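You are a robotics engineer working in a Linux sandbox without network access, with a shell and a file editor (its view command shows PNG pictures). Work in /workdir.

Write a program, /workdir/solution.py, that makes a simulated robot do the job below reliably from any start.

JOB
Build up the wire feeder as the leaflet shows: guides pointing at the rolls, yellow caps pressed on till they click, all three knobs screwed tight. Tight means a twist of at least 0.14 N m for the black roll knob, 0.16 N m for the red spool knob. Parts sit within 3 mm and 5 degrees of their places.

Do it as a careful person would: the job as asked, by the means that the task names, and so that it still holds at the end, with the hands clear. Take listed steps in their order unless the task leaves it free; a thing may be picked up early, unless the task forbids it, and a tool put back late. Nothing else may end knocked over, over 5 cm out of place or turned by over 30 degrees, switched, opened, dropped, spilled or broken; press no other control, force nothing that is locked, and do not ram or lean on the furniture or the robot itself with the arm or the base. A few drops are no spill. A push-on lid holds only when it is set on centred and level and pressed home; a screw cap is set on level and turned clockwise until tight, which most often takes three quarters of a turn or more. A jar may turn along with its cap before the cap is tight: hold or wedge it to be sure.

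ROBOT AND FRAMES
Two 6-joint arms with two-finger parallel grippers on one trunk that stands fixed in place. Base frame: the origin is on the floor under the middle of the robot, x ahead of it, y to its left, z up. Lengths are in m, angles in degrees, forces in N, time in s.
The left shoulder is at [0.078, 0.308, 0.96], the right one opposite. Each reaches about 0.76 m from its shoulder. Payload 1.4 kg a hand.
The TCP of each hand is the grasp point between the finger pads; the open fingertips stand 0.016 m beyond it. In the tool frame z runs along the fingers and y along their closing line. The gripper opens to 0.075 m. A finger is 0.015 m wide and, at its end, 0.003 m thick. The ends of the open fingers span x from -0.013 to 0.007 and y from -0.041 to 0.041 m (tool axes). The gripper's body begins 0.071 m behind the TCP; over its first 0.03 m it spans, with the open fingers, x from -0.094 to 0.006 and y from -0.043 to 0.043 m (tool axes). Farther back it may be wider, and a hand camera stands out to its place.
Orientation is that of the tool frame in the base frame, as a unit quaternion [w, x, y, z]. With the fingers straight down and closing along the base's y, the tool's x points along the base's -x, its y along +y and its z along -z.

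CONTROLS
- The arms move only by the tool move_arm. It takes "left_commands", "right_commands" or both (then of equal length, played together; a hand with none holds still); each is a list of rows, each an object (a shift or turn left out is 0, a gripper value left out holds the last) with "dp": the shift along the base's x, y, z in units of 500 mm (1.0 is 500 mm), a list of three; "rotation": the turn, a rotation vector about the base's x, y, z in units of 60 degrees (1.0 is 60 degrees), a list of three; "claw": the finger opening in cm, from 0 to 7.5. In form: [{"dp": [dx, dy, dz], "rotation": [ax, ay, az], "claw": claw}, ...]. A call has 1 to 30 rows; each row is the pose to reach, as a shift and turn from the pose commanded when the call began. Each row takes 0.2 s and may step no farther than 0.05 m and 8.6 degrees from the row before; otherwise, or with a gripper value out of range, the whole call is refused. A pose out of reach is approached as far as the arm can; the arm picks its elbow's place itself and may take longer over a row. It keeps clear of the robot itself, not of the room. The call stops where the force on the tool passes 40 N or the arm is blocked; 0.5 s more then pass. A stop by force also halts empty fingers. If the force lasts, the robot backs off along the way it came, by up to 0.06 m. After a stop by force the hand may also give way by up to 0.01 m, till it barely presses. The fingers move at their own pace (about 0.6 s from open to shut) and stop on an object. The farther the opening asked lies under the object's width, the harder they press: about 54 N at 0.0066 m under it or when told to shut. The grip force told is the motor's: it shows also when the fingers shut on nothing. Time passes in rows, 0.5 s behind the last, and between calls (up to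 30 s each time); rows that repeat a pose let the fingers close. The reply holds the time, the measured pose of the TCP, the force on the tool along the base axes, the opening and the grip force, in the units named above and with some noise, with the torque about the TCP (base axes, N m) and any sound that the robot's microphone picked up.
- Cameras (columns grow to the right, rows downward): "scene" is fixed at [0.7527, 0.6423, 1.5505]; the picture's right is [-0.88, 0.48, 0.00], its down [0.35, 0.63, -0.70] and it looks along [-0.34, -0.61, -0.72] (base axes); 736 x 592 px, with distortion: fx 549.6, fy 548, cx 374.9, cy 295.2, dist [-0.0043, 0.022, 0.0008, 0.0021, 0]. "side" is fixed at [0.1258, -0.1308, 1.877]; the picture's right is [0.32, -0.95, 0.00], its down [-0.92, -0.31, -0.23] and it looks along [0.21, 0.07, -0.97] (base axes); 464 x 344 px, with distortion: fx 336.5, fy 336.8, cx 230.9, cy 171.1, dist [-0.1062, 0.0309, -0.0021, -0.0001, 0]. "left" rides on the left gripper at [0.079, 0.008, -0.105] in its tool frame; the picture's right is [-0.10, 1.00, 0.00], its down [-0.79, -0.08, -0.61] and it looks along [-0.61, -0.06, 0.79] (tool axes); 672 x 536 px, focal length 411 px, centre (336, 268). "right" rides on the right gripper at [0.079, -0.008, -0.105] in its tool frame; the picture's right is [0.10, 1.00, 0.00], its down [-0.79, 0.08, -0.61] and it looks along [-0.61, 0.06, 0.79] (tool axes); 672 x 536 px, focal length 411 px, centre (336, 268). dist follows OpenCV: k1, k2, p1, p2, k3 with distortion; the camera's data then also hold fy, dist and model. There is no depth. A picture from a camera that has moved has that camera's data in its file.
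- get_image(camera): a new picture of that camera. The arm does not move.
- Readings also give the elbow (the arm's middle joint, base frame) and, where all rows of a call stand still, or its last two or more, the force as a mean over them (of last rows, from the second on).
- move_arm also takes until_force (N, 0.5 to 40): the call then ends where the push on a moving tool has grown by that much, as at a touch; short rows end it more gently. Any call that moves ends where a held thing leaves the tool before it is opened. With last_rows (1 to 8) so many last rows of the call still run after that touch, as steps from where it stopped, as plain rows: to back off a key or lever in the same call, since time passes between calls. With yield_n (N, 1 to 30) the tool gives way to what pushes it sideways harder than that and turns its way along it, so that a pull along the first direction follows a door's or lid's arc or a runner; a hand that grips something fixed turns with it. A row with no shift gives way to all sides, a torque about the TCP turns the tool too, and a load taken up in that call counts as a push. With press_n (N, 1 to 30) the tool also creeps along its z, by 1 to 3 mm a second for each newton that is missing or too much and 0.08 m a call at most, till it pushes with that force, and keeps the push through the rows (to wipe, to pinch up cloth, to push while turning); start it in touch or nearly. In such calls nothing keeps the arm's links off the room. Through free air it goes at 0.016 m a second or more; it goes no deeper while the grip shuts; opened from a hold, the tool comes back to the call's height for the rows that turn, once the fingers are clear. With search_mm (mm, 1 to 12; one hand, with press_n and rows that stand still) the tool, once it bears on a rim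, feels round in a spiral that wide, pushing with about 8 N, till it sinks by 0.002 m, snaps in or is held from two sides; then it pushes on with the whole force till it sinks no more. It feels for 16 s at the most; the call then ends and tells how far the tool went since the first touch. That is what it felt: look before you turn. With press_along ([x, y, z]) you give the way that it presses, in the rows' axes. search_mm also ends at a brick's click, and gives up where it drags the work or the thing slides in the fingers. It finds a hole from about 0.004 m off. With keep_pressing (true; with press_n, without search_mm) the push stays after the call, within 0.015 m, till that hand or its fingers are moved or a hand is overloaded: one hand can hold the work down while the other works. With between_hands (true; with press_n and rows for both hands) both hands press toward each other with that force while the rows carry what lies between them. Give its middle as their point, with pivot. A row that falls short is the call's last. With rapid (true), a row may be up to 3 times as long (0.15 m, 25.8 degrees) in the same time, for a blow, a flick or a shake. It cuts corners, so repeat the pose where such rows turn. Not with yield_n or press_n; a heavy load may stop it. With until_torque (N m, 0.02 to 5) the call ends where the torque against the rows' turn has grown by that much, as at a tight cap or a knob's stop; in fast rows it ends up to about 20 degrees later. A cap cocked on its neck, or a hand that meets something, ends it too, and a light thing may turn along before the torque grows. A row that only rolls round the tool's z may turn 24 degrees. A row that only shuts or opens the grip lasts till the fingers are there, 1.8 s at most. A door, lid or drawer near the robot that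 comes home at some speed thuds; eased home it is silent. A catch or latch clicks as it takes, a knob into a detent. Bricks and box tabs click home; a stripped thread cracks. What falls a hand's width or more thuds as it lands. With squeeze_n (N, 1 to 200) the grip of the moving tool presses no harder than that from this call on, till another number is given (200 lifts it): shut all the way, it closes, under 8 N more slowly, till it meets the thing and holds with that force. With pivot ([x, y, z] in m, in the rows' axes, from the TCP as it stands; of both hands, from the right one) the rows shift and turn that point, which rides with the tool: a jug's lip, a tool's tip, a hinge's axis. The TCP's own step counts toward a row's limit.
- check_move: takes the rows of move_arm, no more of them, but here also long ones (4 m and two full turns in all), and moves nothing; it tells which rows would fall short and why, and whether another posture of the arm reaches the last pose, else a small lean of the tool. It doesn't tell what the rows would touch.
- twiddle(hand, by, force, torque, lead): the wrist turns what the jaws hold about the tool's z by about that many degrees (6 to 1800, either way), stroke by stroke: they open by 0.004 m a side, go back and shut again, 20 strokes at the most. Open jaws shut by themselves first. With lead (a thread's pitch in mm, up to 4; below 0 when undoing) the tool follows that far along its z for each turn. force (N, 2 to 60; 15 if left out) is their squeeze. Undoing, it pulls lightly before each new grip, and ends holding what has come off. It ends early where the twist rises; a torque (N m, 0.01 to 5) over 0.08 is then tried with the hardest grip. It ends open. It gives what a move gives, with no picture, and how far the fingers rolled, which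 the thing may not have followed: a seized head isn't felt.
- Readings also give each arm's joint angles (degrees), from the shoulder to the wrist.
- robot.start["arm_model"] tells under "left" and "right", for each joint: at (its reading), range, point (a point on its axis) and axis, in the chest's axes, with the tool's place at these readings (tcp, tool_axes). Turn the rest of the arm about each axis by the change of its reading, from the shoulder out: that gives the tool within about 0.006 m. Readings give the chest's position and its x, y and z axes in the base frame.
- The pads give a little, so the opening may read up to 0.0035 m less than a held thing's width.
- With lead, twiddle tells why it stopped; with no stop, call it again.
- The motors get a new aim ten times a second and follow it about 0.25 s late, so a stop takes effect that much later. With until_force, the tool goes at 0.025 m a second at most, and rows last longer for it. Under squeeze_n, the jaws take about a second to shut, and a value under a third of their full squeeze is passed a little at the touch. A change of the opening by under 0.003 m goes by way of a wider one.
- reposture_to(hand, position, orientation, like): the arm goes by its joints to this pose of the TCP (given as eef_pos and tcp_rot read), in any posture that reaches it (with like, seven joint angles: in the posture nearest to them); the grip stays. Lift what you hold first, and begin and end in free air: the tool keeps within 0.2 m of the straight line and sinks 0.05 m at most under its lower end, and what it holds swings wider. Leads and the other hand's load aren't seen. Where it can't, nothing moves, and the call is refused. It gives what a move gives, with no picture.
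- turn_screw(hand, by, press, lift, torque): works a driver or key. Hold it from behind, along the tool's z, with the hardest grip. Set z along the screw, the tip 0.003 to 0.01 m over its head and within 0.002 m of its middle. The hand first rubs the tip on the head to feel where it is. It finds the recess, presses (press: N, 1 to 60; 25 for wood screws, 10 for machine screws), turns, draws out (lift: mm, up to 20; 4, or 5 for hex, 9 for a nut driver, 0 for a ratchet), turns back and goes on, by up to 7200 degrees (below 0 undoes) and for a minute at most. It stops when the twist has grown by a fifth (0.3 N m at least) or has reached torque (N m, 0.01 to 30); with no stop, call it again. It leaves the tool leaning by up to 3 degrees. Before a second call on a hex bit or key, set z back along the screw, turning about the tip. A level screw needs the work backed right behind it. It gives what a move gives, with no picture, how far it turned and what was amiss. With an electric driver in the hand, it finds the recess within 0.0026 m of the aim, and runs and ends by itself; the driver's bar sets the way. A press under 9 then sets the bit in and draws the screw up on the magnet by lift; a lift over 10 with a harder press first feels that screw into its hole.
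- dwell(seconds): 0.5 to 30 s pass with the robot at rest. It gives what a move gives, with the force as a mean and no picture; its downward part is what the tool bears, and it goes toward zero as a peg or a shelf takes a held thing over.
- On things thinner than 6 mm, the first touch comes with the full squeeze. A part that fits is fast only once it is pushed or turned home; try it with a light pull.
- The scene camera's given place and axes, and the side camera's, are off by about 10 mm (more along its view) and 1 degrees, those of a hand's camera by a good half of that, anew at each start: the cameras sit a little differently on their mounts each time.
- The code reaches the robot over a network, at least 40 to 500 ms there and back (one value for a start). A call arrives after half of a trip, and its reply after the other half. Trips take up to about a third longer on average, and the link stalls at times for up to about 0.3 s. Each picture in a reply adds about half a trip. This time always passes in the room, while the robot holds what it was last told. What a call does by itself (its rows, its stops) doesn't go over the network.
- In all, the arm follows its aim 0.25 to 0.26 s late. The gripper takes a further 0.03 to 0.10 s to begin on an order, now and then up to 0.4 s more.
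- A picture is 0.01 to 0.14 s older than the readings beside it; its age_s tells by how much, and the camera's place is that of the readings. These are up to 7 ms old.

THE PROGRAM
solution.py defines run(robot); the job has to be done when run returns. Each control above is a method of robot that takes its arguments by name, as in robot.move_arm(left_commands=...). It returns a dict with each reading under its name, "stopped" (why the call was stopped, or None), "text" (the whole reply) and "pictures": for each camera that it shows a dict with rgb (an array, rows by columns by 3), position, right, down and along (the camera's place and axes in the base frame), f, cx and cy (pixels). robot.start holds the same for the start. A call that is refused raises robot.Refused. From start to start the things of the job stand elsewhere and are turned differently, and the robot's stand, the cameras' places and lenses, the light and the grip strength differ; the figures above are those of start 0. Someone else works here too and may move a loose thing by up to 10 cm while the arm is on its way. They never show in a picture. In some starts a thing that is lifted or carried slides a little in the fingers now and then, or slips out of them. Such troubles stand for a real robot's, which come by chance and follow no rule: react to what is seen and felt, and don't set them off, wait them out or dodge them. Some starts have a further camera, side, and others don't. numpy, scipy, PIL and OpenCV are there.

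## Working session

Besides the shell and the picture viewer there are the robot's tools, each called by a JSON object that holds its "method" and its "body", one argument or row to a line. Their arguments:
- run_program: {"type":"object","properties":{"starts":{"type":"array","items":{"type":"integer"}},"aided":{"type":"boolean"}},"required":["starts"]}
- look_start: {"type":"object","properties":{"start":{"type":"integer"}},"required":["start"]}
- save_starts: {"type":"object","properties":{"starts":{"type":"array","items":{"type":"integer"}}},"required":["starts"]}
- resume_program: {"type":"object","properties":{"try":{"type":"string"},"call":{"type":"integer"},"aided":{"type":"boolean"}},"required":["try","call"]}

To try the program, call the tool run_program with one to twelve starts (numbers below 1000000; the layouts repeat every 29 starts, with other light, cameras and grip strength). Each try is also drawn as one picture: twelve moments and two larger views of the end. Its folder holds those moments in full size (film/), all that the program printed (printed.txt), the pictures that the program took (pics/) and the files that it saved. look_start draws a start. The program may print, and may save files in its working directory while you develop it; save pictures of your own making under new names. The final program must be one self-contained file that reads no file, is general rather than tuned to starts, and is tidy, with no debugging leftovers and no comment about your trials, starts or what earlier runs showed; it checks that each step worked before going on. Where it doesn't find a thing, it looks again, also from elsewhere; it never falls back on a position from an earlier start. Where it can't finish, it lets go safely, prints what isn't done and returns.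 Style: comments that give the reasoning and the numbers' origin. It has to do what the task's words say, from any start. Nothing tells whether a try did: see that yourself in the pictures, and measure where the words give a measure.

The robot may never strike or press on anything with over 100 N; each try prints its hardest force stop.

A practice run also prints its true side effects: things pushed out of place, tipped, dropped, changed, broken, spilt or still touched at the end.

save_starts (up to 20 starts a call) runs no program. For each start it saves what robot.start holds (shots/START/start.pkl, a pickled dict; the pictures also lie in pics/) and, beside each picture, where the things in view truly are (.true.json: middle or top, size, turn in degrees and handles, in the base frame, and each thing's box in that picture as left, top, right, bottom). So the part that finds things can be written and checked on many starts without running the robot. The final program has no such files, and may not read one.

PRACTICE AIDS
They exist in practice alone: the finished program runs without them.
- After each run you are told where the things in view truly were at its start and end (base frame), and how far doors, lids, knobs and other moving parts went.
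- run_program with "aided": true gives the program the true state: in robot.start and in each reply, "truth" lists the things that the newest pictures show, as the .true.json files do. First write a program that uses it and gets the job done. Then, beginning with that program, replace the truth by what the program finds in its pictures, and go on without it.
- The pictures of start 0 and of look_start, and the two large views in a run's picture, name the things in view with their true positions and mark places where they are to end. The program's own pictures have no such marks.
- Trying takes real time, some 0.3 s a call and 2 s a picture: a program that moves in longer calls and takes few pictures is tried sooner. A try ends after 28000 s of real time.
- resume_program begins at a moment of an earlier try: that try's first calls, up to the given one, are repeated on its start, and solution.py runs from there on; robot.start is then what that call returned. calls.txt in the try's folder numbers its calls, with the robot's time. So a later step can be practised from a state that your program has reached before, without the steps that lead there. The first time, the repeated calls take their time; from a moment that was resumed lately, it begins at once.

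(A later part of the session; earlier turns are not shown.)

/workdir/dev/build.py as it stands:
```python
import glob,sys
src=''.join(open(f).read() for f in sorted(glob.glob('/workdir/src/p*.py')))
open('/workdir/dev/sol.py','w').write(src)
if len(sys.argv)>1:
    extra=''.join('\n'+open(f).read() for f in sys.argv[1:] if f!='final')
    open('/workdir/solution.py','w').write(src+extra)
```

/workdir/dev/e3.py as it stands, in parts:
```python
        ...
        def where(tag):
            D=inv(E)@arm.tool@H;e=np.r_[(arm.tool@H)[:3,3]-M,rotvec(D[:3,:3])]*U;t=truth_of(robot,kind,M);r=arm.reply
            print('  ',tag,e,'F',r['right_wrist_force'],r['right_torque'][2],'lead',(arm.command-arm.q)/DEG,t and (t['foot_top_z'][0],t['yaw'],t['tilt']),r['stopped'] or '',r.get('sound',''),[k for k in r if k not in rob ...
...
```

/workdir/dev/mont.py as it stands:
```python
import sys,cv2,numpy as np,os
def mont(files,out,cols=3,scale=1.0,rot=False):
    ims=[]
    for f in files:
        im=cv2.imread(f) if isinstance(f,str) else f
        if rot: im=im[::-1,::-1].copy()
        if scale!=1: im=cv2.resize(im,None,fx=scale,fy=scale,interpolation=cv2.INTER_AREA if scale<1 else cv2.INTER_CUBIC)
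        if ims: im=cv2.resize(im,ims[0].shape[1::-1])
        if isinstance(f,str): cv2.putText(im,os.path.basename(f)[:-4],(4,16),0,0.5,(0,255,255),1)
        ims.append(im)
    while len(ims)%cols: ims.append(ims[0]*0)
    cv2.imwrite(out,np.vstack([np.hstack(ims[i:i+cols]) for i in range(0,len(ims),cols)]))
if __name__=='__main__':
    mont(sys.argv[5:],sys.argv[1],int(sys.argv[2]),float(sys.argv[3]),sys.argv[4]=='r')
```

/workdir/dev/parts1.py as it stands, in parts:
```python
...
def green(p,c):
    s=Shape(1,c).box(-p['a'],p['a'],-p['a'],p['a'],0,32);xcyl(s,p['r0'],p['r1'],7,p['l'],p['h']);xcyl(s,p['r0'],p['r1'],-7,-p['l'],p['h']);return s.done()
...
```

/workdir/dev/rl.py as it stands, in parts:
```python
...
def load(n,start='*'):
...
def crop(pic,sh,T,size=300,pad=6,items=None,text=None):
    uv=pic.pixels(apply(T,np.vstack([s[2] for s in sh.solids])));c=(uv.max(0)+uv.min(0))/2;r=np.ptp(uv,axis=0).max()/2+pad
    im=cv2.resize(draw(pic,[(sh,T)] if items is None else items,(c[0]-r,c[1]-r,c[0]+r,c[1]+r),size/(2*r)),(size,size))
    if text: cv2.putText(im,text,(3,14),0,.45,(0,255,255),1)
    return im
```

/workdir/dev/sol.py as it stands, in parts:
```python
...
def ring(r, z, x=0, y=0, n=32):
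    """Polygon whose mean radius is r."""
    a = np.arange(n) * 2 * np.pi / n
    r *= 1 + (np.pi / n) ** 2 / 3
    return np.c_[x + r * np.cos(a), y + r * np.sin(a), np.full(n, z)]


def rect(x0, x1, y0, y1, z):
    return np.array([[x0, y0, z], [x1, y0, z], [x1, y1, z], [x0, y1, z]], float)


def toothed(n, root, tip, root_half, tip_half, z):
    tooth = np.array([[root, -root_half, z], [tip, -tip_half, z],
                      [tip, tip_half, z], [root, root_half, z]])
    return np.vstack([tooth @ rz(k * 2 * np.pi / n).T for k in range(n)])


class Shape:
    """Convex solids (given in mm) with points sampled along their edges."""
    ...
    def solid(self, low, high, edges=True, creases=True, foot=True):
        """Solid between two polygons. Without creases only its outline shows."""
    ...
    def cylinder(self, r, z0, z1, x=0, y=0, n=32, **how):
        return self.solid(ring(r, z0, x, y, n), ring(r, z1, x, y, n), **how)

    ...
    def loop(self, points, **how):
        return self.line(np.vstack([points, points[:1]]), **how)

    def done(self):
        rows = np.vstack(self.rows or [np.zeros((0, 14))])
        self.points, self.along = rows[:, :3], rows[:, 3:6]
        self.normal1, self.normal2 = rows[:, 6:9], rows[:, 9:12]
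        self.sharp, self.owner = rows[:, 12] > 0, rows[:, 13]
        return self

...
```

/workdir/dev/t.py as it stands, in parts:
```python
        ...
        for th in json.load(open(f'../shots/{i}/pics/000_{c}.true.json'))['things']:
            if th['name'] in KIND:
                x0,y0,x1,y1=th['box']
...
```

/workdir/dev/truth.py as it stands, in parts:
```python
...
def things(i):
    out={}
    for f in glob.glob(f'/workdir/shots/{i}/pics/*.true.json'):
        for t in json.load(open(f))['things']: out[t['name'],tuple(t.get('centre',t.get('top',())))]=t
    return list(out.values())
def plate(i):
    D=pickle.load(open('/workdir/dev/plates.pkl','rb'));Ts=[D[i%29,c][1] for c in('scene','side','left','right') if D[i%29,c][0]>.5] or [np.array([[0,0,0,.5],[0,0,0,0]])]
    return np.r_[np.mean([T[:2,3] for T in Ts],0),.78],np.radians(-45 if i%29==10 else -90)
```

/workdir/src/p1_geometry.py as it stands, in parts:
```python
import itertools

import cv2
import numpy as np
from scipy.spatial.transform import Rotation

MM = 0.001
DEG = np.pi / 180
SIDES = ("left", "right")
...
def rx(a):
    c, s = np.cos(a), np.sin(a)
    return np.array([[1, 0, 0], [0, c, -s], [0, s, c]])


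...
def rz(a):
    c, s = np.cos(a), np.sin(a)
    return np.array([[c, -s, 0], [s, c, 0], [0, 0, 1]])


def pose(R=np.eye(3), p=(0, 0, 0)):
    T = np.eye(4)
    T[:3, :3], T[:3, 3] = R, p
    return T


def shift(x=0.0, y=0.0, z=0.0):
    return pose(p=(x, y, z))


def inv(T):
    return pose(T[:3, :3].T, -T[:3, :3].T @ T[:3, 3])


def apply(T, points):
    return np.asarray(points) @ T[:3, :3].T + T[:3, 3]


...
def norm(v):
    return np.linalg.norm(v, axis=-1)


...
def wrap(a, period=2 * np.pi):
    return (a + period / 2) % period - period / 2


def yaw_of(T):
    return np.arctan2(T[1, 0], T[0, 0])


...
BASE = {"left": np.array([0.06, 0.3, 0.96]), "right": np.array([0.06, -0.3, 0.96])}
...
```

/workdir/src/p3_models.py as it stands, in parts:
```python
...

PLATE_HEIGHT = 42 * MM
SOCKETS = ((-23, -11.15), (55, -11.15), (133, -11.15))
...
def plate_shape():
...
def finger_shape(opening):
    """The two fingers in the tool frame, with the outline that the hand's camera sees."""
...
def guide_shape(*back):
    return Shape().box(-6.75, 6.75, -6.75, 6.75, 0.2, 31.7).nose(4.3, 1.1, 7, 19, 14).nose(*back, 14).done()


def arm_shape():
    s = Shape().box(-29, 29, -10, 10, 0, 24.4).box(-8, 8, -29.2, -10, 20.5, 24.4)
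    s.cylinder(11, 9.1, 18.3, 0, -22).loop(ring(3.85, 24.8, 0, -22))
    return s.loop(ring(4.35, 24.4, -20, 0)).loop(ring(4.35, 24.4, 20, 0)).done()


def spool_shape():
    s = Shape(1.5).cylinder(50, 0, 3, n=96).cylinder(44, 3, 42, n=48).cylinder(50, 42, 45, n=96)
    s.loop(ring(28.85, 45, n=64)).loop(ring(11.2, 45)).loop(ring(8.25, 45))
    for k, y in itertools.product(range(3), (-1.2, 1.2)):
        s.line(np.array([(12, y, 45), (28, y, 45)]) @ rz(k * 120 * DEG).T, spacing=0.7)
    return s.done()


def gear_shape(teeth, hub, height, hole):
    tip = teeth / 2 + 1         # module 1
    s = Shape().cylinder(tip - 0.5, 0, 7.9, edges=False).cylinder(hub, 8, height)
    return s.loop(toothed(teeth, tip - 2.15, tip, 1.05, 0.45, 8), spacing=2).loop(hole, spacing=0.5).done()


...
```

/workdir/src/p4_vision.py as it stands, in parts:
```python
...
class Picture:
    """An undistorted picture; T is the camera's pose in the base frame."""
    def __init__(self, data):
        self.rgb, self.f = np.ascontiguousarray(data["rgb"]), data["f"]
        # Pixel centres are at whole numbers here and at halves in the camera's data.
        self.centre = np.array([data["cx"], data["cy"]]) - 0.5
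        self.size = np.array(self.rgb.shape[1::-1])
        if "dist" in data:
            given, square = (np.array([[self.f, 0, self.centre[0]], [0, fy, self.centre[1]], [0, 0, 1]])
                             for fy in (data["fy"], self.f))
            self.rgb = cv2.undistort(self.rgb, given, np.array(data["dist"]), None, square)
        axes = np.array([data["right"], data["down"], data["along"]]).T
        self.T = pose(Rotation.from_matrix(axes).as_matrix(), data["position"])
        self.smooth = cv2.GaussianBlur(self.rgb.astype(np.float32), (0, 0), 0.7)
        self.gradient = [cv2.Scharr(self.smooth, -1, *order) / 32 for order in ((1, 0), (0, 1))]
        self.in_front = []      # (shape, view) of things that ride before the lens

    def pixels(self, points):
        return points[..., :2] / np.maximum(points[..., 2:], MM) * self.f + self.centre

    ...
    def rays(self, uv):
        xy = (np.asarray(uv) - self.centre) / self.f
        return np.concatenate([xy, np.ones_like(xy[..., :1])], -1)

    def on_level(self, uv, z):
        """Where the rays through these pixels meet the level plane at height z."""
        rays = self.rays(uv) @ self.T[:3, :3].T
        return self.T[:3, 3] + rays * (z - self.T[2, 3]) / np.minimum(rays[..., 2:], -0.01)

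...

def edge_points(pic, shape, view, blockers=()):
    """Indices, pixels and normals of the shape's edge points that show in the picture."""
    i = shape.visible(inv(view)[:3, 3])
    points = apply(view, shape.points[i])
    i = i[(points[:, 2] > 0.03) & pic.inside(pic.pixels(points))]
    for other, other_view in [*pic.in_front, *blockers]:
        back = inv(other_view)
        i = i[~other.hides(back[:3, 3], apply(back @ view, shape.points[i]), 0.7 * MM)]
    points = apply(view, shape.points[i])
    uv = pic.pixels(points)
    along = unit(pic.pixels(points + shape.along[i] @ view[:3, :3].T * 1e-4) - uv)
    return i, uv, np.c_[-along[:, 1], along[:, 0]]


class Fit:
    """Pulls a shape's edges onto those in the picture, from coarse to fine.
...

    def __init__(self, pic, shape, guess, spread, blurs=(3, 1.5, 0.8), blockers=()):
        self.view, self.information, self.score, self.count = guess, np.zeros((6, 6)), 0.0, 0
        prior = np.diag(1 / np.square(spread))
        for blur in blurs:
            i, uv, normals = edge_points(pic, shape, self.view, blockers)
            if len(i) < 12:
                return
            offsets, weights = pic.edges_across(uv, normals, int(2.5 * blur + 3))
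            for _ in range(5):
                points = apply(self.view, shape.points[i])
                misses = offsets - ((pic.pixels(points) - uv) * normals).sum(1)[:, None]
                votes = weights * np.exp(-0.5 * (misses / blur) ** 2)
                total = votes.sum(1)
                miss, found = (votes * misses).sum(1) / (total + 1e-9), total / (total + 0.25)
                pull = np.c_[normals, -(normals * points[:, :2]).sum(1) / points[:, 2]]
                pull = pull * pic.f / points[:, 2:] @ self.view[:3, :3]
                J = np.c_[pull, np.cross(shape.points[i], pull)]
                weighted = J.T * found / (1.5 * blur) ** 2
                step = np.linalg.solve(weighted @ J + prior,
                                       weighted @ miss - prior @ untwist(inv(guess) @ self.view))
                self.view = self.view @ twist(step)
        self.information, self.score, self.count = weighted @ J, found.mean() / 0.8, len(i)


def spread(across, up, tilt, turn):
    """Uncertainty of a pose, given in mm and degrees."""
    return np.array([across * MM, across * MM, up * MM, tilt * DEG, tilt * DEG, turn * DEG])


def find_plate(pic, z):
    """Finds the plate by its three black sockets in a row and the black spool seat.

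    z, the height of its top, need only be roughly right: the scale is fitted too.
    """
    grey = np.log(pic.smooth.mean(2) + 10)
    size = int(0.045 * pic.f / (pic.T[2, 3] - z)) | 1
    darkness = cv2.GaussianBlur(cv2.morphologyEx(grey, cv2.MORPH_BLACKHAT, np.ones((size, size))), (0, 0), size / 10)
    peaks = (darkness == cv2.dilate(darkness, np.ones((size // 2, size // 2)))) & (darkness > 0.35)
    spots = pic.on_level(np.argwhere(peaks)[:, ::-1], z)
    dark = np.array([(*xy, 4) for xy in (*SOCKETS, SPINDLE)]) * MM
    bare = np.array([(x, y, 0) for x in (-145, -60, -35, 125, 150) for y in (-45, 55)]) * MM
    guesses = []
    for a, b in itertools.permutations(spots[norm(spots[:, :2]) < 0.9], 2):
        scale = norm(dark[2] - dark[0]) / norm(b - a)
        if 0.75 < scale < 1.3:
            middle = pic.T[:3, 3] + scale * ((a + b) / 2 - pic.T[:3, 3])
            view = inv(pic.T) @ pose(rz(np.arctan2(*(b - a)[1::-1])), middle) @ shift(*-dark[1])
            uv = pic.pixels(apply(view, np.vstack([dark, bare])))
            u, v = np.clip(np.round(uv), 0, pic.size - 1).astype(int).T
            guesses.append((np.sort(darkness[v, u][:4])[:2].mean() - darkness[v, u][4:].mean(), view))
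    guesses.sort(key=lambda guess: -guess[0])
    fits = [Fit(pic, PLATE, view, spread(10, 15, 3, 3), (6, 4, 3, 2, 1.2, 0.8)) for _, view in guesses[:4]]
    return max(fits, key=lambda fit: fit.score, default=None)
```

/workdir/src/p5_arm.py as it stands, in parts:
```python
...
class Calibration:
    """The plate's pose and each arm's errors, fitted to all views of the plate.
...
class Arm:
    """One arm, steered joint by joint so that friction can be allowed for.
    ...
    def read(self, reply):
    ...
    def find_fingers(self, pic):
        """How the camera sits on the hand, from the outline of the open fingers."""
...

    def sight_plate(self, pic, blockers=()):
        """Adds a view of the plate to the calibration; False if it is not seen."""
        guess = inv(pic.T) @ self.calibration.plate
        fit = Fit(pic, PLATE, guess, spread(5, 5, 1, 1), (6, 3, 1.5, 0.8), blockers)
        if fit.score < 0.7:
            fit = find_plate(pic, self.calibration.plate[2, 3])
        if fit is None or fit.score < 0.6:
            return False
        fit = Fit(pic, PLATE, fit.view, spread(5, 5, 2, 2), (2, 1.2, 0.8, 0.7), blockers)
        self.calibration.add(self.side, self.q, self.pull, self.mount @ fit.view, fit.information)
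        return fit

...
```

View /workdir/v/a.jpg

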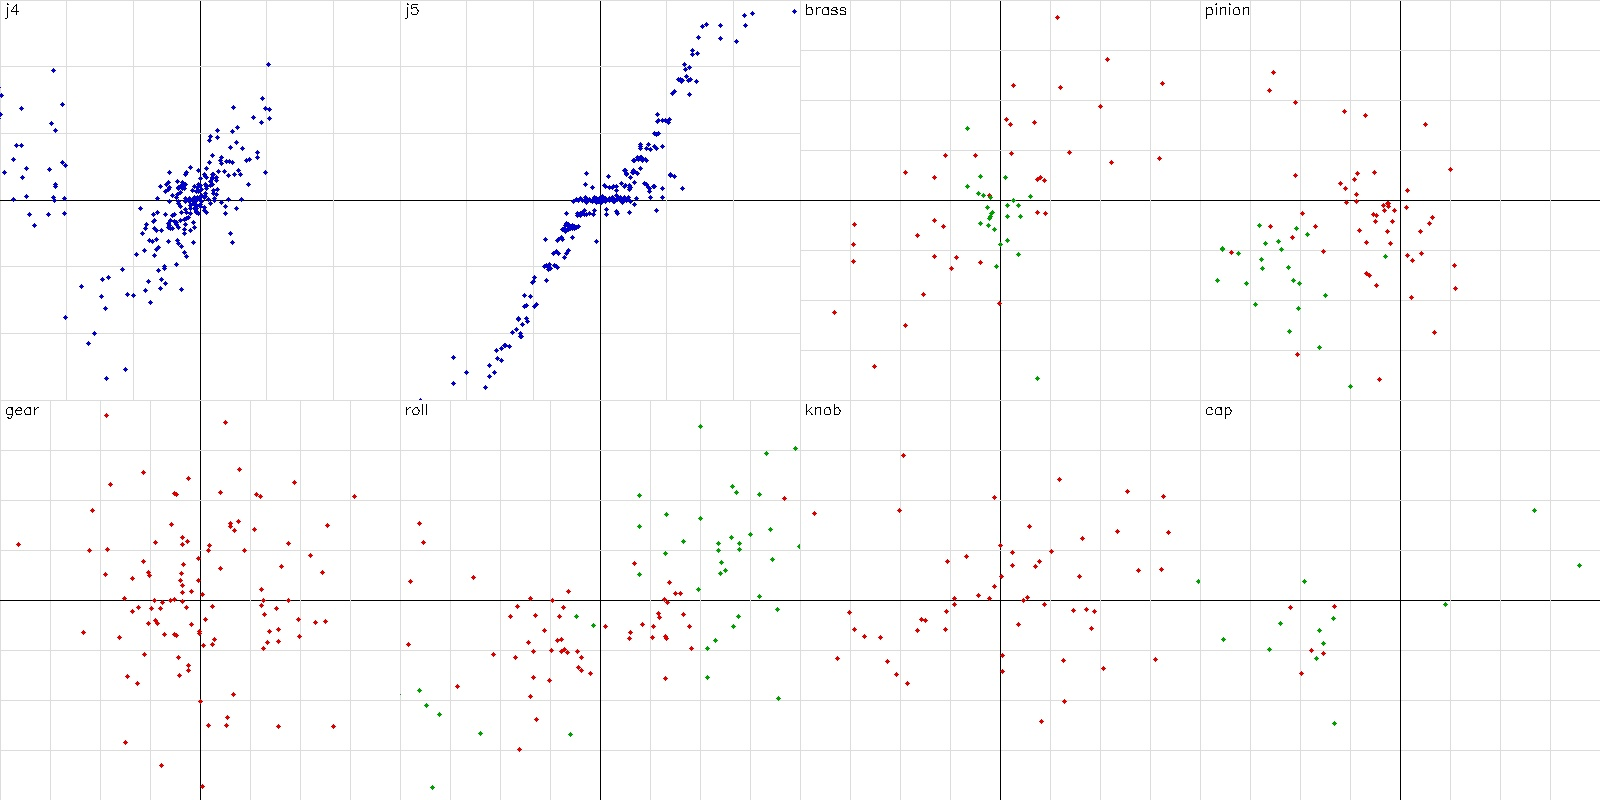

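```bash
cd /workdir/dev; sed -i "s/if th\['name'\] in KIND:/if th['name'] in KIND and 'box' in th:/" t.py; python t.py 2>&1 | grep -v -i warn
```

```text
  return np.nanmean(a, axis, out=out, keepdims=keepdims)
  return np.nanmean(a, axis, out=out, keepdims=keepdims)
[-0.13 -0.16  4.66  0.04  0.06  0.36  0.47] [-0.2  -0.32  3.92  0.01  0.02  0.22  0.15] [-0.09 -0.11  4.88  0.06  0.09  0.52  0.58]
white 17 [0.15 0.06 0.34] [-0.5  -0.32 -0.4 ] [0.16 0.07 0.48]
green 9 [-0.5  -0.34 -0.66] [-0.55 -0.36 -0.76] [-0.45 -0.3  -0.32]
brass 17 [ 0.33 -0.66 -0.21] [ 0.28 -0.71 -0.5 ] [ 0.37 -0.63  0.02]
pinion 7 [ 0.39 -0.71 -0.13] [ 0.36 -0.74 -0.31] [ 0.42 -0.68 -0.02]
gear 23 [ 0.13  0.13 -0.34] [ 0.11  0.11 -0.51] [ 0.16  0.15 -0.16]
roll 16 [0.12 0.08 0.43] [-0.05 -0.04  0.18] [0.14 0.1  0.56]
arm 11 [ 1.11  0.01 -0.46] [ 0.59 -0.01 -0.7 ] [ 1.12  0.07 -0.31]
spool 0 nan nan nan
knob 7 [ 0.15  0.11 -1.09] [ 0.13  0.1  -1.16] [ 0.16  0.13 -1.05]
cap 20 [ 0.32 -0.89  0.01] [ 0.31 -1.02 -0.13] [ 0.34 -0.84  0.13]
nut 0 nan nan nan
```

View /workdir/v/a.jpg

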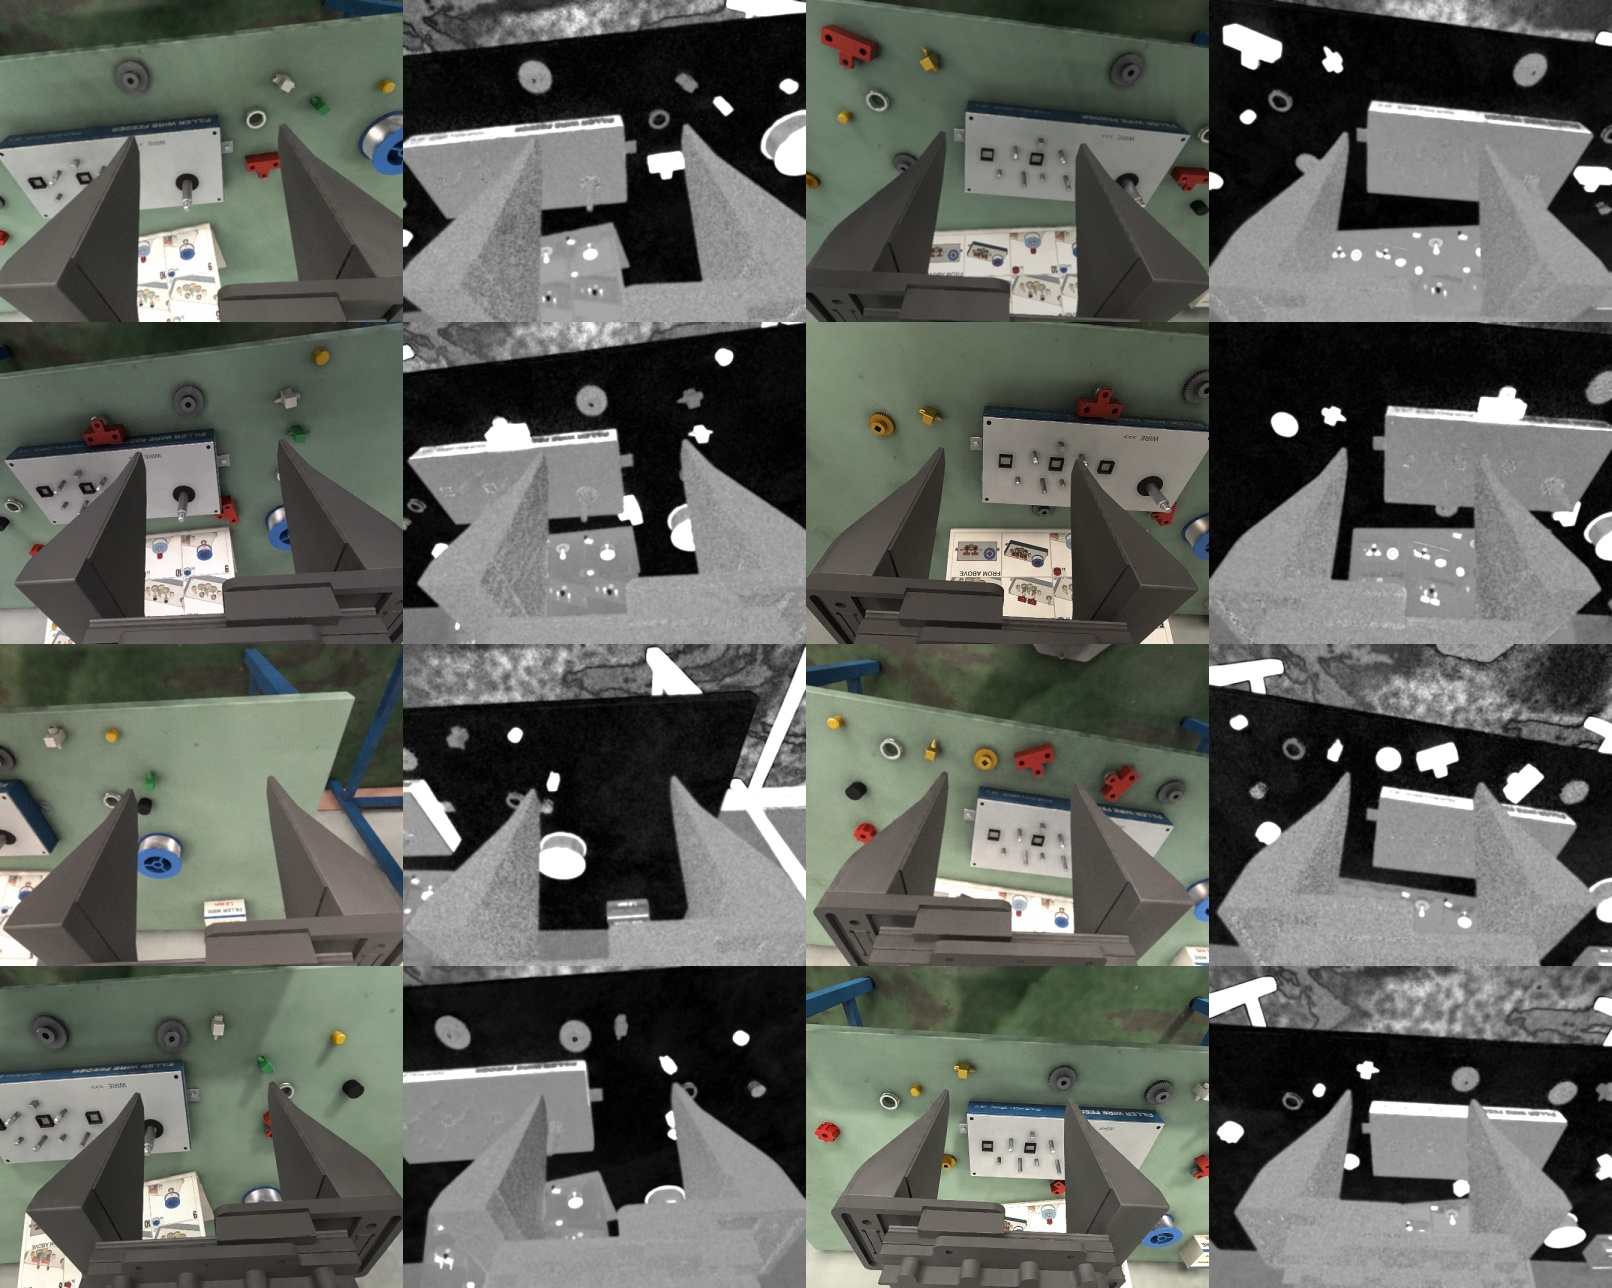

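```bash
cd /workdir/dev; python - <<'E'
from mont import mont
import cv2
ims=[]
for i in (2,3,4,6,10,13,14,16,17,22,24,27):
    im=cv2.imread(f'../shots/{i}/pics/000_scene.png');cv2.putText(im,str(i),(5,40),0,1.4,(0,255,255),3);ims.append(cv2.resize(im,(490,394),interpolation=cv2.INTER_AREA))
mont(ims,'../v/b.jpg',4)
E
```

```text
(no output)
```

View /workdir/v/b.jpg

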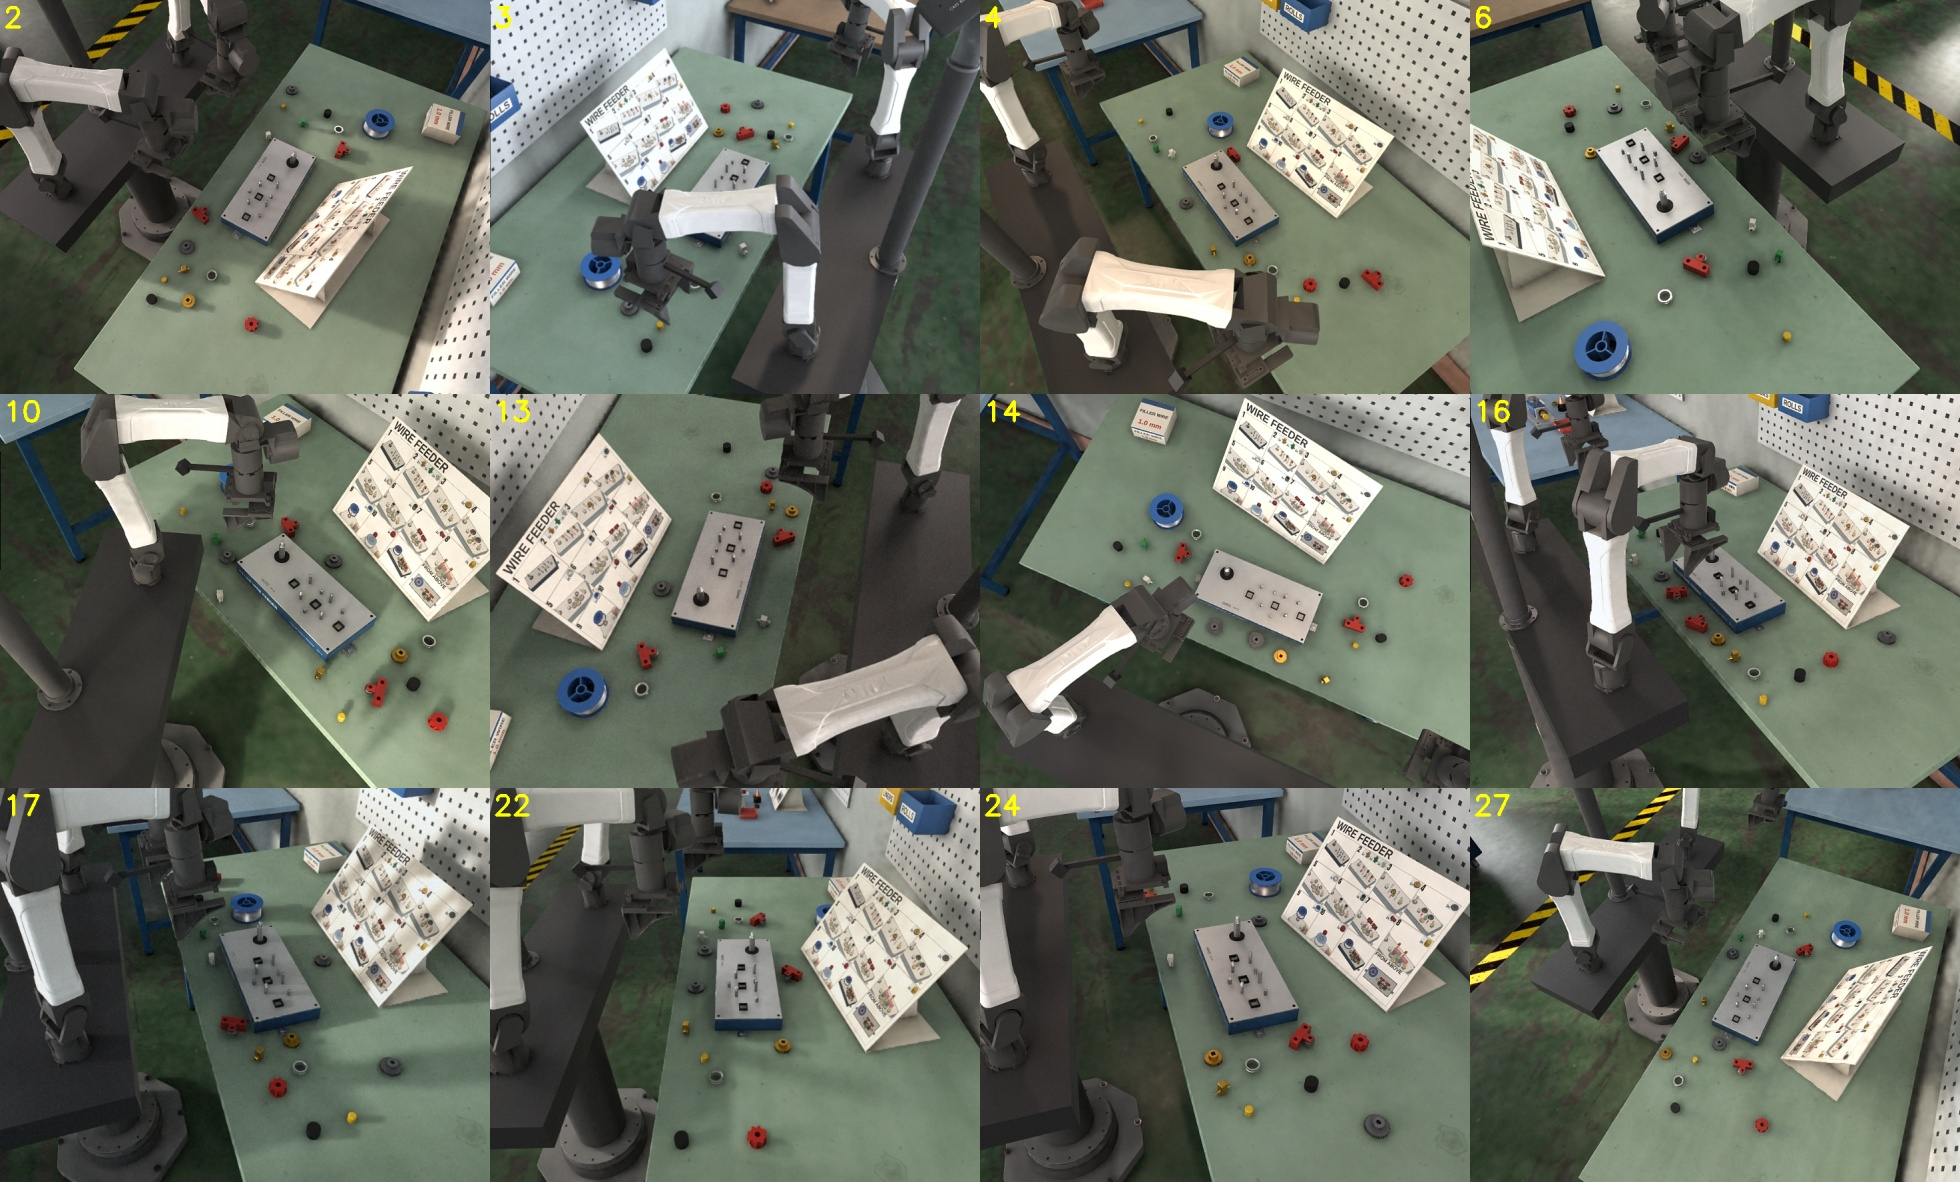

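```bash
cd /workdir/dev; python - <<'E'
s=open('../src/p1_geometry.py').read()
s=s.replace("import itertools\n\nimport cv2\nimport numpy as np\n","import itertools\nfrom collections import namedtuple\nfrom functools import cached_property, lru_cache\n\nimport cv2\nimport numpy as np\nfrom numpy.lib.stride_tricks import sliding_window_view\n")
s=s.replace("def inv(T):","def spin(a):\n    return pose(rz(a))\n\n\ndef inv(T):")
open('../src/p1_geometry.py','w').write(s)

s=open('../src/p3_models.py').read()
a=s.index("def gear_shape");
s=s[:a]+'''def gear_shape(teeth, hub, height, hole, detailed):
    """Module 1. Teeth would trap a rough guess, so the first fit uses a plain disc."""
    r = teeth / 2
    s = Shape().cylinder(r + 0.3, 0, 7.9, edges=not detailed, creases=False)
    s.cylinder(hub, 8, height).loop(hole + (0, 0, height), spacing=0.5).loop(hole, normal=DOWN, spacing=0.5)
    if detailed:
        s.loop(toothed(teeth, r - 1.15, r + 1, 1.05, 0.45, 8), spacing=2)
    return s.done()


def star_knob_shape():
    s = Shape().cylinder(18, 0, 3).cylinder(16, 3, 19.9, edges=False)
    s.loop(ring(5.3, 20), spacing=0.5).loop(ring(5.3, 0), normal=DOWN)
    return s.loop(toothed(8, 14.25, 18, 3.7, 2, 20)).done()


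class Kind:
    """A kind of part.

    colour and shade: its class of pixels, and for grey ones the range of its log brightness
    against the table's. period: the turn in degrees after which it looks the same.
    holds: (headings of the hand, width, lowest place for the fingertips, x, y).
    """

    def __init__(self, name, shape, colour, period, holds, shade=(-9, 9), detailed=None):
        self.name, self.shape, self.colour, self.period = name, shape, colour, period
        self.holds, self.shade, self.detailed = holds, shade, detailed
        self.corners = np.vstack([corners for _, _, corners in shape.solids])
        self.middle = np.array([0, 0, self.corners[:, 2].max() / 2])


TABLE, GREY, GREEN, YELLOW, RED, BLUE = range(6)
ANY = range(0, 360, 15)
GUIDE_HOLDS = [((0, 180), 14, 15, 0, 0), ((90, 270), 14, 22, 0, 0)]
PINION_SIZES = 36, 9.9, 20, rect(-4.3, 4.3, -4.3, 4.3, 0)
GEAR_SIZES = 44, 10.8, 19.1, ring(4.3, 0)

PLATE = plate_shape()
INLET = Kind("white inlet guide", guide_shape(5.4, 5.4, -7, -14), GREY, 360, GUIDE_HOLDS, (0, 9))
MIDDLE = Kind("green middle guide", guide_shape(4.3, 1.1, -7, -19), GREEN, 180, GUIDE_HOLDS)
OUTLET = Kind("brass outlet guide", guide_shape(5.4, 5.4, -7, -14), YELLOW, 360, GUIDE_HOLDS)
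PINION = Kind("brass pinion", gear_shape(*PINION_SIZES, False), YELLOW, 90, [(ANY, 20, 10, 0, 0)],
              detailed=gear_shape(*PINION_SIZES, True))
GEAR = Kind("grey drive gear", gear_shape(*GEAR_SIZES, False), GREY, 15, [(ANY, 22, 10, 0, 0)], (-0.8, 0.2),
            detailed=gear_shape(*GEAR_SIZES, True))
ROLL = Kind("steel feed roll", Shape().cylinder(15, 0, 12).loop(ring(11.3, 12)).done(), GREY, 15,
            [(ANY, 30, 2.5, 0, 0)], (-0.5, 9))
KNOB = Kind("black roll knob", Shape().cylinder(13, 0, 22).loop(ring(4.3, 0), normal=DOWN).done(), GREY, 15,
            [(ANY, 26, 7, 0, 0)], (-9, -0.6))
LEVER = Kind("red pressure arm", arm_shape(), RED, 360, [((90, 270), 58, 11, 0, 0), ((0, 180), 20, 13, -20, 0)])
CAP = Kind("yellow pivot cap", Shape().cylinder(8, 0, 14).solid(ring(8, 14), ring(6.15, 17), foot=False)
           .loop(ring(4.3, 0), normal=DOWN).done(), YELLOW, 15, [(ANY, 16, 3.5, 0, 0)])
# The spool is wider than the jaws: one finger takes its rim, the other the tube in its middle.
SPOOL = Kind("blue wire spool", spool_shape(), BLUE, 120,
             [((a + 90, a + 270), 61.2, 35, *(rz(a * DEG) @ (19.4, 0, 0))[:2]) for a in (0, 120, 240)])
STAR_KNOB = Kind("red spool knob", star_knob_shape(), RED, 45, [(ANY, 36, 7, 0, 0)])
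KINDS = INLET, MIDDLE, OUTLET, PINION, GEAR, ROLL, KNOB, LEVER, CAP, SPOOL, STAR_KNOB
'''
s=s.replace("PLATE_HEIGHT = 42 * MM","DOWN = (0, 0, -1)\nPLATE_HEIGHT = 42 * MM")
open('../src/p3_models.py','w').write(s)

s=open('../src/p4_vision.py').read()
s=s.replace('''        self.in_front = []      # (shape, view) of things that ride before the lens
''','''        self.in_front = []      # (shape, view) of known things that may hide others
        self.maps = {}
''')
s=s.replace('''

def edge_points(pic, shape, view, blockers=()):''','''
    def edge_maps(self, shrink):
        """For eight directions, how much each pixel stands out as an edge of that direction."""
        if shrink not in self.maps:
            small = cv2.resize(self.smooth, None, fx=1 / shrink, fy=1 / shrink, interpolation=cv2.INTER_AREA)
            gx, gy = (cv2.Scharr(small, -1, *order) / 32 for order in ((1, 0), (0, 1)))
            xx, xy, yy = (np.einsum("ijk,ijk->ij", *pair) for pair in ((gx, gx), (gx, gy), (gy, gy)))
            turns = np.arange(8, dtype=np.float32) * np.float32(np.pi / 8)
            across = [np.sqrt(np.abs(c * c * xx + 2 * c * s * xy + s * s * yy))
                      for c, s in zip(np.cos(turns), np.sin(turns))]
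            edges = [1 - 16 / (16 + np.maximum(across[k] - across[k - 4], 0) ** 2) for k in range(8)]
            self.maps[shrink] = np.array([cv2.GaussianBlur(e, (0, 0), 1.2) - cv2.blur(e, (17, 17)) / 2 for e in edges])
        return self.maps[shrink]

    @cached_property
    def colours(self):
        """The class of each pixel, by the log ratios red/green and blue/green, which shadows leave alone."""
        log = np.log(cv2.GaussianBlur(self.smooth, (0, 0), 0.8) + 8)
        tint = log[..., ::2] - log[..., 1:2]
        # The table is the commonest pale green. Whatever the colour cast, grey lies (0.15, 0.10) from it.
        counts, red, blue = np.histogram2d(*tint[::3, ::3].reshape(-1, 2).T, 16, [(-0.23, -0.07), (-0.24, -0.06)],
                                           weights=self.smooth[::3, ::3, 1].ravel() ** 2)
        i, j = np.unravel_index(cv2.blur(counts, (3, 3)).argmax(), counts.shape)
        tint = tint - (red[i:i + 2].mean(), blue[j:j + 2].mean())
        colours = np.where(norm(tint) < 0.08, TABLE, GREY)
        tint = tint - (0.15, 0.10)
        hue, vivid = np.arctan2(tint[..., 1], tint[..., 0]), norm(tint) > 0.4
        for colour, angle in ((GREEN, -146), (YELLOW, -76), (RED, -8), (BLUE, 138)):
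            colours[vivid & (np.abs(wrap(hue - angle * DEG)) < 34 * DEG)] = colour
        return colours

    def silhouette(self, things):
        """The pixels that these (shape, view) cover."""
        mask = np.zeros(self.size[::-1], np.uint8)
        for shape, view in things:
            for _, _, corners in shape.solids:
                points = apply(view, corners)
                if points[:, 2].min() > 0.005:
                    cv2.fillConvexPoly(mask, cv2.convexHull(np.round(self.pixels(points)).astype(np.int32)), 1)
        return mask


def edge_points(pic, shape, view):''')
s=s.replace("in [*pic.in_front, *blockers]:","in pic.in_front:").replace(", blurs=(3, 1.5, 0.8), blockers=()):",", blurs=(3, 1.5, 0.8)):").replace("self.view, blockers)","self.view)")
s=s.replace('''def find_plate(pic, z):''','''def slide(pic, shape, view, radius, normal):
    """Shifts a guess by up to `radius`, within the plane of that normal, to where its edges match best."""
    i, uv, normals = edge_points(pic, shape, view)
    if len(i) < 12:
        return 0.0, view
    middle = apply(view, shape.points[i].mean(0))
    shrink = 2 if pic.f / middle[2] * MM > 1.8 else 1
    reach, every = int(radius * pic.f / middle[2] / shrink) + 1, len(i) // 150 + 1
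    maps, steps = pic.edge_maps(shrink), np.arange(-reach, reach + 1)
    u, v = ((uv[::every] + 0.5) / shrink).astype(int).T[..., None, None]
    direction = np.round(np.arctan2(normals[::every, 1], normals[::every, 0]) * 8 / np.pi).astype(int) % 8
    match = maps[direction[:, None, None], np.clip(v + steps[:, None], 0, maps.shape[1] - 1),
                 np.clip(u + steps, 0, maps.shape[2] - 1)].mean(0)
    dv, du = np.unravel_index(match.argmax(), match.shape)
    ray = pic.rays(pic.pixels(middle) + shrink * steps[[du, dv]])
    return match.max(), shift(*(ray * (middle @ normal) / (ray @ normal) - middle)) @ view


def match_part(pic, kind, guesses, radius, doubt, normal=None):
    """The best fit of a part near any of the guessed views; it slides on the level unless told otherwise."""
    normal = pic.T[2, :3] if normal is None else normal
    slid = sorted((slide(pic, kind.shape, view, radius, normal) for view in guesses), key=lambda s: -s[0])
    fit = max((Fit(pic, kind.shape, view, doubt) for _, view in slid[:4]), key=lambda fit: fit.score)
    if kind.detailed and pic.f / fit.view[2, 3] * MM > 1.6:
        fit = max((Fit(pic, kind.detailed, fit.view @ spin(turn * DEG), doubt, (1.5, 1.2, 1, 0.8))
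                   for turn in (-4, -2, 0, 2, 4)), key=lambda fit: fit.score)
    return fit


def resting(kind, place, tipped=False):
    """The poses in which a part can rest with its middle over this place."""
    if not tipped:
        turns = [rz(a * DEG) for a in range(0, kind.period, 15)]
    else:
        lying = [rx(np.pi / 2) @ rz(a * DEG) for a in range(0, kind.period, 90)]
        turns = [rz(a * DEG) @ R for R in lying for a in ANY]
        turns += [rz(a * DEG) @ rx(np.pi) for a in range(0, kind.period, 15) if kind is not ROLL]
    return [pose(R, place - np.r_[(R @ kind.middle)[:2], (kind.corners @ R[2]).min()]) for R in turns]


Sighting = namedtuple("Sighting", "score kind T")


def judge(pic, kind, fit):
    """A fit's score, lessened as far as the part's colour fails to fill its outline and end there."""
    free = pic.silhouette(pic.in_front) == 0
    outline = pic.silhouette([(kind.shape, fit.view)])
    band = int(4 * MM * pic.f / max(fit.view[2, 3], 0.05)) + 2
    near, far = (cv2.dilate(outline, np.ones((2 * r + 1, 2 * r + 1))) for r in (2, band))
    inside, around, own = (outline > 0) & free, (far > near) & free, pic.colours == kind.colour
    table = around & (pic.colours == TABLE)
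    if (own & inside).sum() < 20 or not around.any():
        return 0.0
    if table.any():
        shade = np.log((np.median(pic.smooth[own & inside]) + 8) / (np.median(pic.smooth[table]) + 8))
        if not kind.shade[0] < shade < kind.shade[1]:
            return 0.0
    filled = 0.5 if kind in (ROLL, SPOOL) else 0.8      # these show the table or wire too
    return fit.score * min(1, own[inside].mean() / filled) * (1 - own[around].mean()) ** 2


def spot_parts(pic, kinds, z, within, tipped=False):
    """Parts of these kinds that rest at height z, at places for which `within` holds."""
    hidden = cv2.dilate(pic.silhouette(pic.in_front), np.ones((7, 7)))
    sightings = []
    for colour in {kind.colour for kind in kinds}:
        mask = ((pic.colours == colour) & (hidden == 0)).astype(np.uint8)
        mask = cv2.morphologyEx(mask, cv2.MORPH_OPEN, np.ones((2, 2)))
        outlines, nesting = cv2.findContours(mask, cv2.RETR_CCOMP, cv2.CHAIN_APPROX_SIMPLE)
        for n, outline in enumerate(outlines):
            blob = cv2.moments(cv2.convexHull(outline))
            if blob["m00"] < 60 or nesting[0, n, 3] >= 0:
                continue
            uv, rivals = np.array([blob["m10"], blob["m01"]]) / blob["m00"], []
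            for kind in (kind for kind in kinds if kind.colour == colour):
                place = pic.on_level(uv, z + kind.middle[2]) - kind.middle
                views = [inv(pic.T) @ T for T in resting(kind, place, tipped)]
                area = cv2.contourArea(cv2.convexHull(np.float32(pic.pixels(apply(views[0], kind.corners)))))
                if within(place) and 0.35 < blob["m00"] / area < 2:
                    fit = match_part(pic, kind, views, 4 * MM + kind.corners.max() / 3, spread(4, 2, 0.5, 10))
                    rivals.append(Sighting(judge(pic, kind, fit), kind, pic.T @ fit.view))
            sightings += sorted(rivals, key=lambda s: s.score)[-1:]
    return sightings


def find_plate(pic, z):''')
open('../src/p4_vision.py','w').write(s)
s=open('../src/p1_geometry.py').read().replace("from numpy.lib.stride_tricks import sliding_window_view\n","");open('../src/p1_geometry.py','w').write(s)
s=open('../src/p5_arm.py').read().replace(", blockers=()","").replace(", blockers)",")");open('../src/p5_arm.py','w').write(s)
E
python build.py; cat > t.py <<'E'
from rl import *; from truth import *; from mont import mont
import time
good={};bad=[];ims=[]
def test(pic,z,th,tol,tag):
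    for s in spot_parts(pic,KINDS,z,lambda p:p[0]>.2 and min(norm(p[:2]-b[:2]) for b in BASE.values())<.8):
        c=[t for t in th if t['name']==s.kind.name and norm(s.T[:2,3]-t['centre'][:2])<tol]
        if c:
            good.setdefault(s.kind.name,[]).append(s.score);dy=wrap(yaw_of(s.T)/DEG-c[0]['yaw'],s.kind.period)
            if s.score<.4 or abs(dy)>10: ims.append(crop(pic,s.kind.shape,inv(pic.T)@s.T,160,10,text=f'{tag} {s.score:.2f} {dy:.0f}'))
        else:
            bad.append(s.score)
            if s.score>.35: ims.append(crop(pic,s.kind.shape,inv(pic.T)@s.T,160,10,text=f'BAD {tag} {s.score:.2f}'))
t=time.time()
for i in range(29):
    st=pickle.load(open(f'../shots/{i}/start.pkl','rb'));th=things(i)
    for c in SIDES:
        pic=Picture(st['pictures'][c]);R=type('R',(),dict(start=st));a=Arm(R,c,Calibration());f=a.find_fingers(pic);pic.in_front=[(finger_shape(.075),f.view)]
        f=find_plate(pic,.782)
        if f and f.score>.6:
            p,y=plate(i);pic.T=pose(rz(y),p)@inv(f.view);pic.in_front.append((PLATE,f.view));test(pic,.738,th,.045,f'{i}{c[0]}')
print(time.time()-t)
for k,v in good.items():print(k,len(v),np.percentile(v,[0,10,50,100]))
print(np.sort(bad)[::-1][:20],len(bad));mont(ims[:60],'../v/a.jpg',10)
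E
python t.py
```

```text
39.77753162384033
black roll knob 15 [0.53 0.62 0.7  0.8 ]
grey drive gear 30 [0.38 0.69 0.83 0.94]
steel feed roll 27 [0.64 0.79 0.86 0.94]
brass pinion 11 [0.78 0.79 0.85 0.88]
yellow pivot cap 13 [0.74 0.85 0.89 0.92]
brass outlet guide 15 [0.55 0.64 0.69 0.77]
red pressure arm 22 [0.55 0.72 0.81 0.87]
white inlet guide 14 [0.67 0.68 0.75 0.85]
green middle guide 13 [0.56 0.61 0.71 0.84]
red spool knob 6 [0.76 0.78 0.83 0.85]
blue wire spool 3 [0.84 0.84 0.85 0.88]
[0.55 0.5  0.5  0.48 0.48 0.47 0.47 0.47 0.46 0.45 0.45 0.43 0.43 0.42 0.42 0.39 0.38 0.34 0.34 0.29] 119
```

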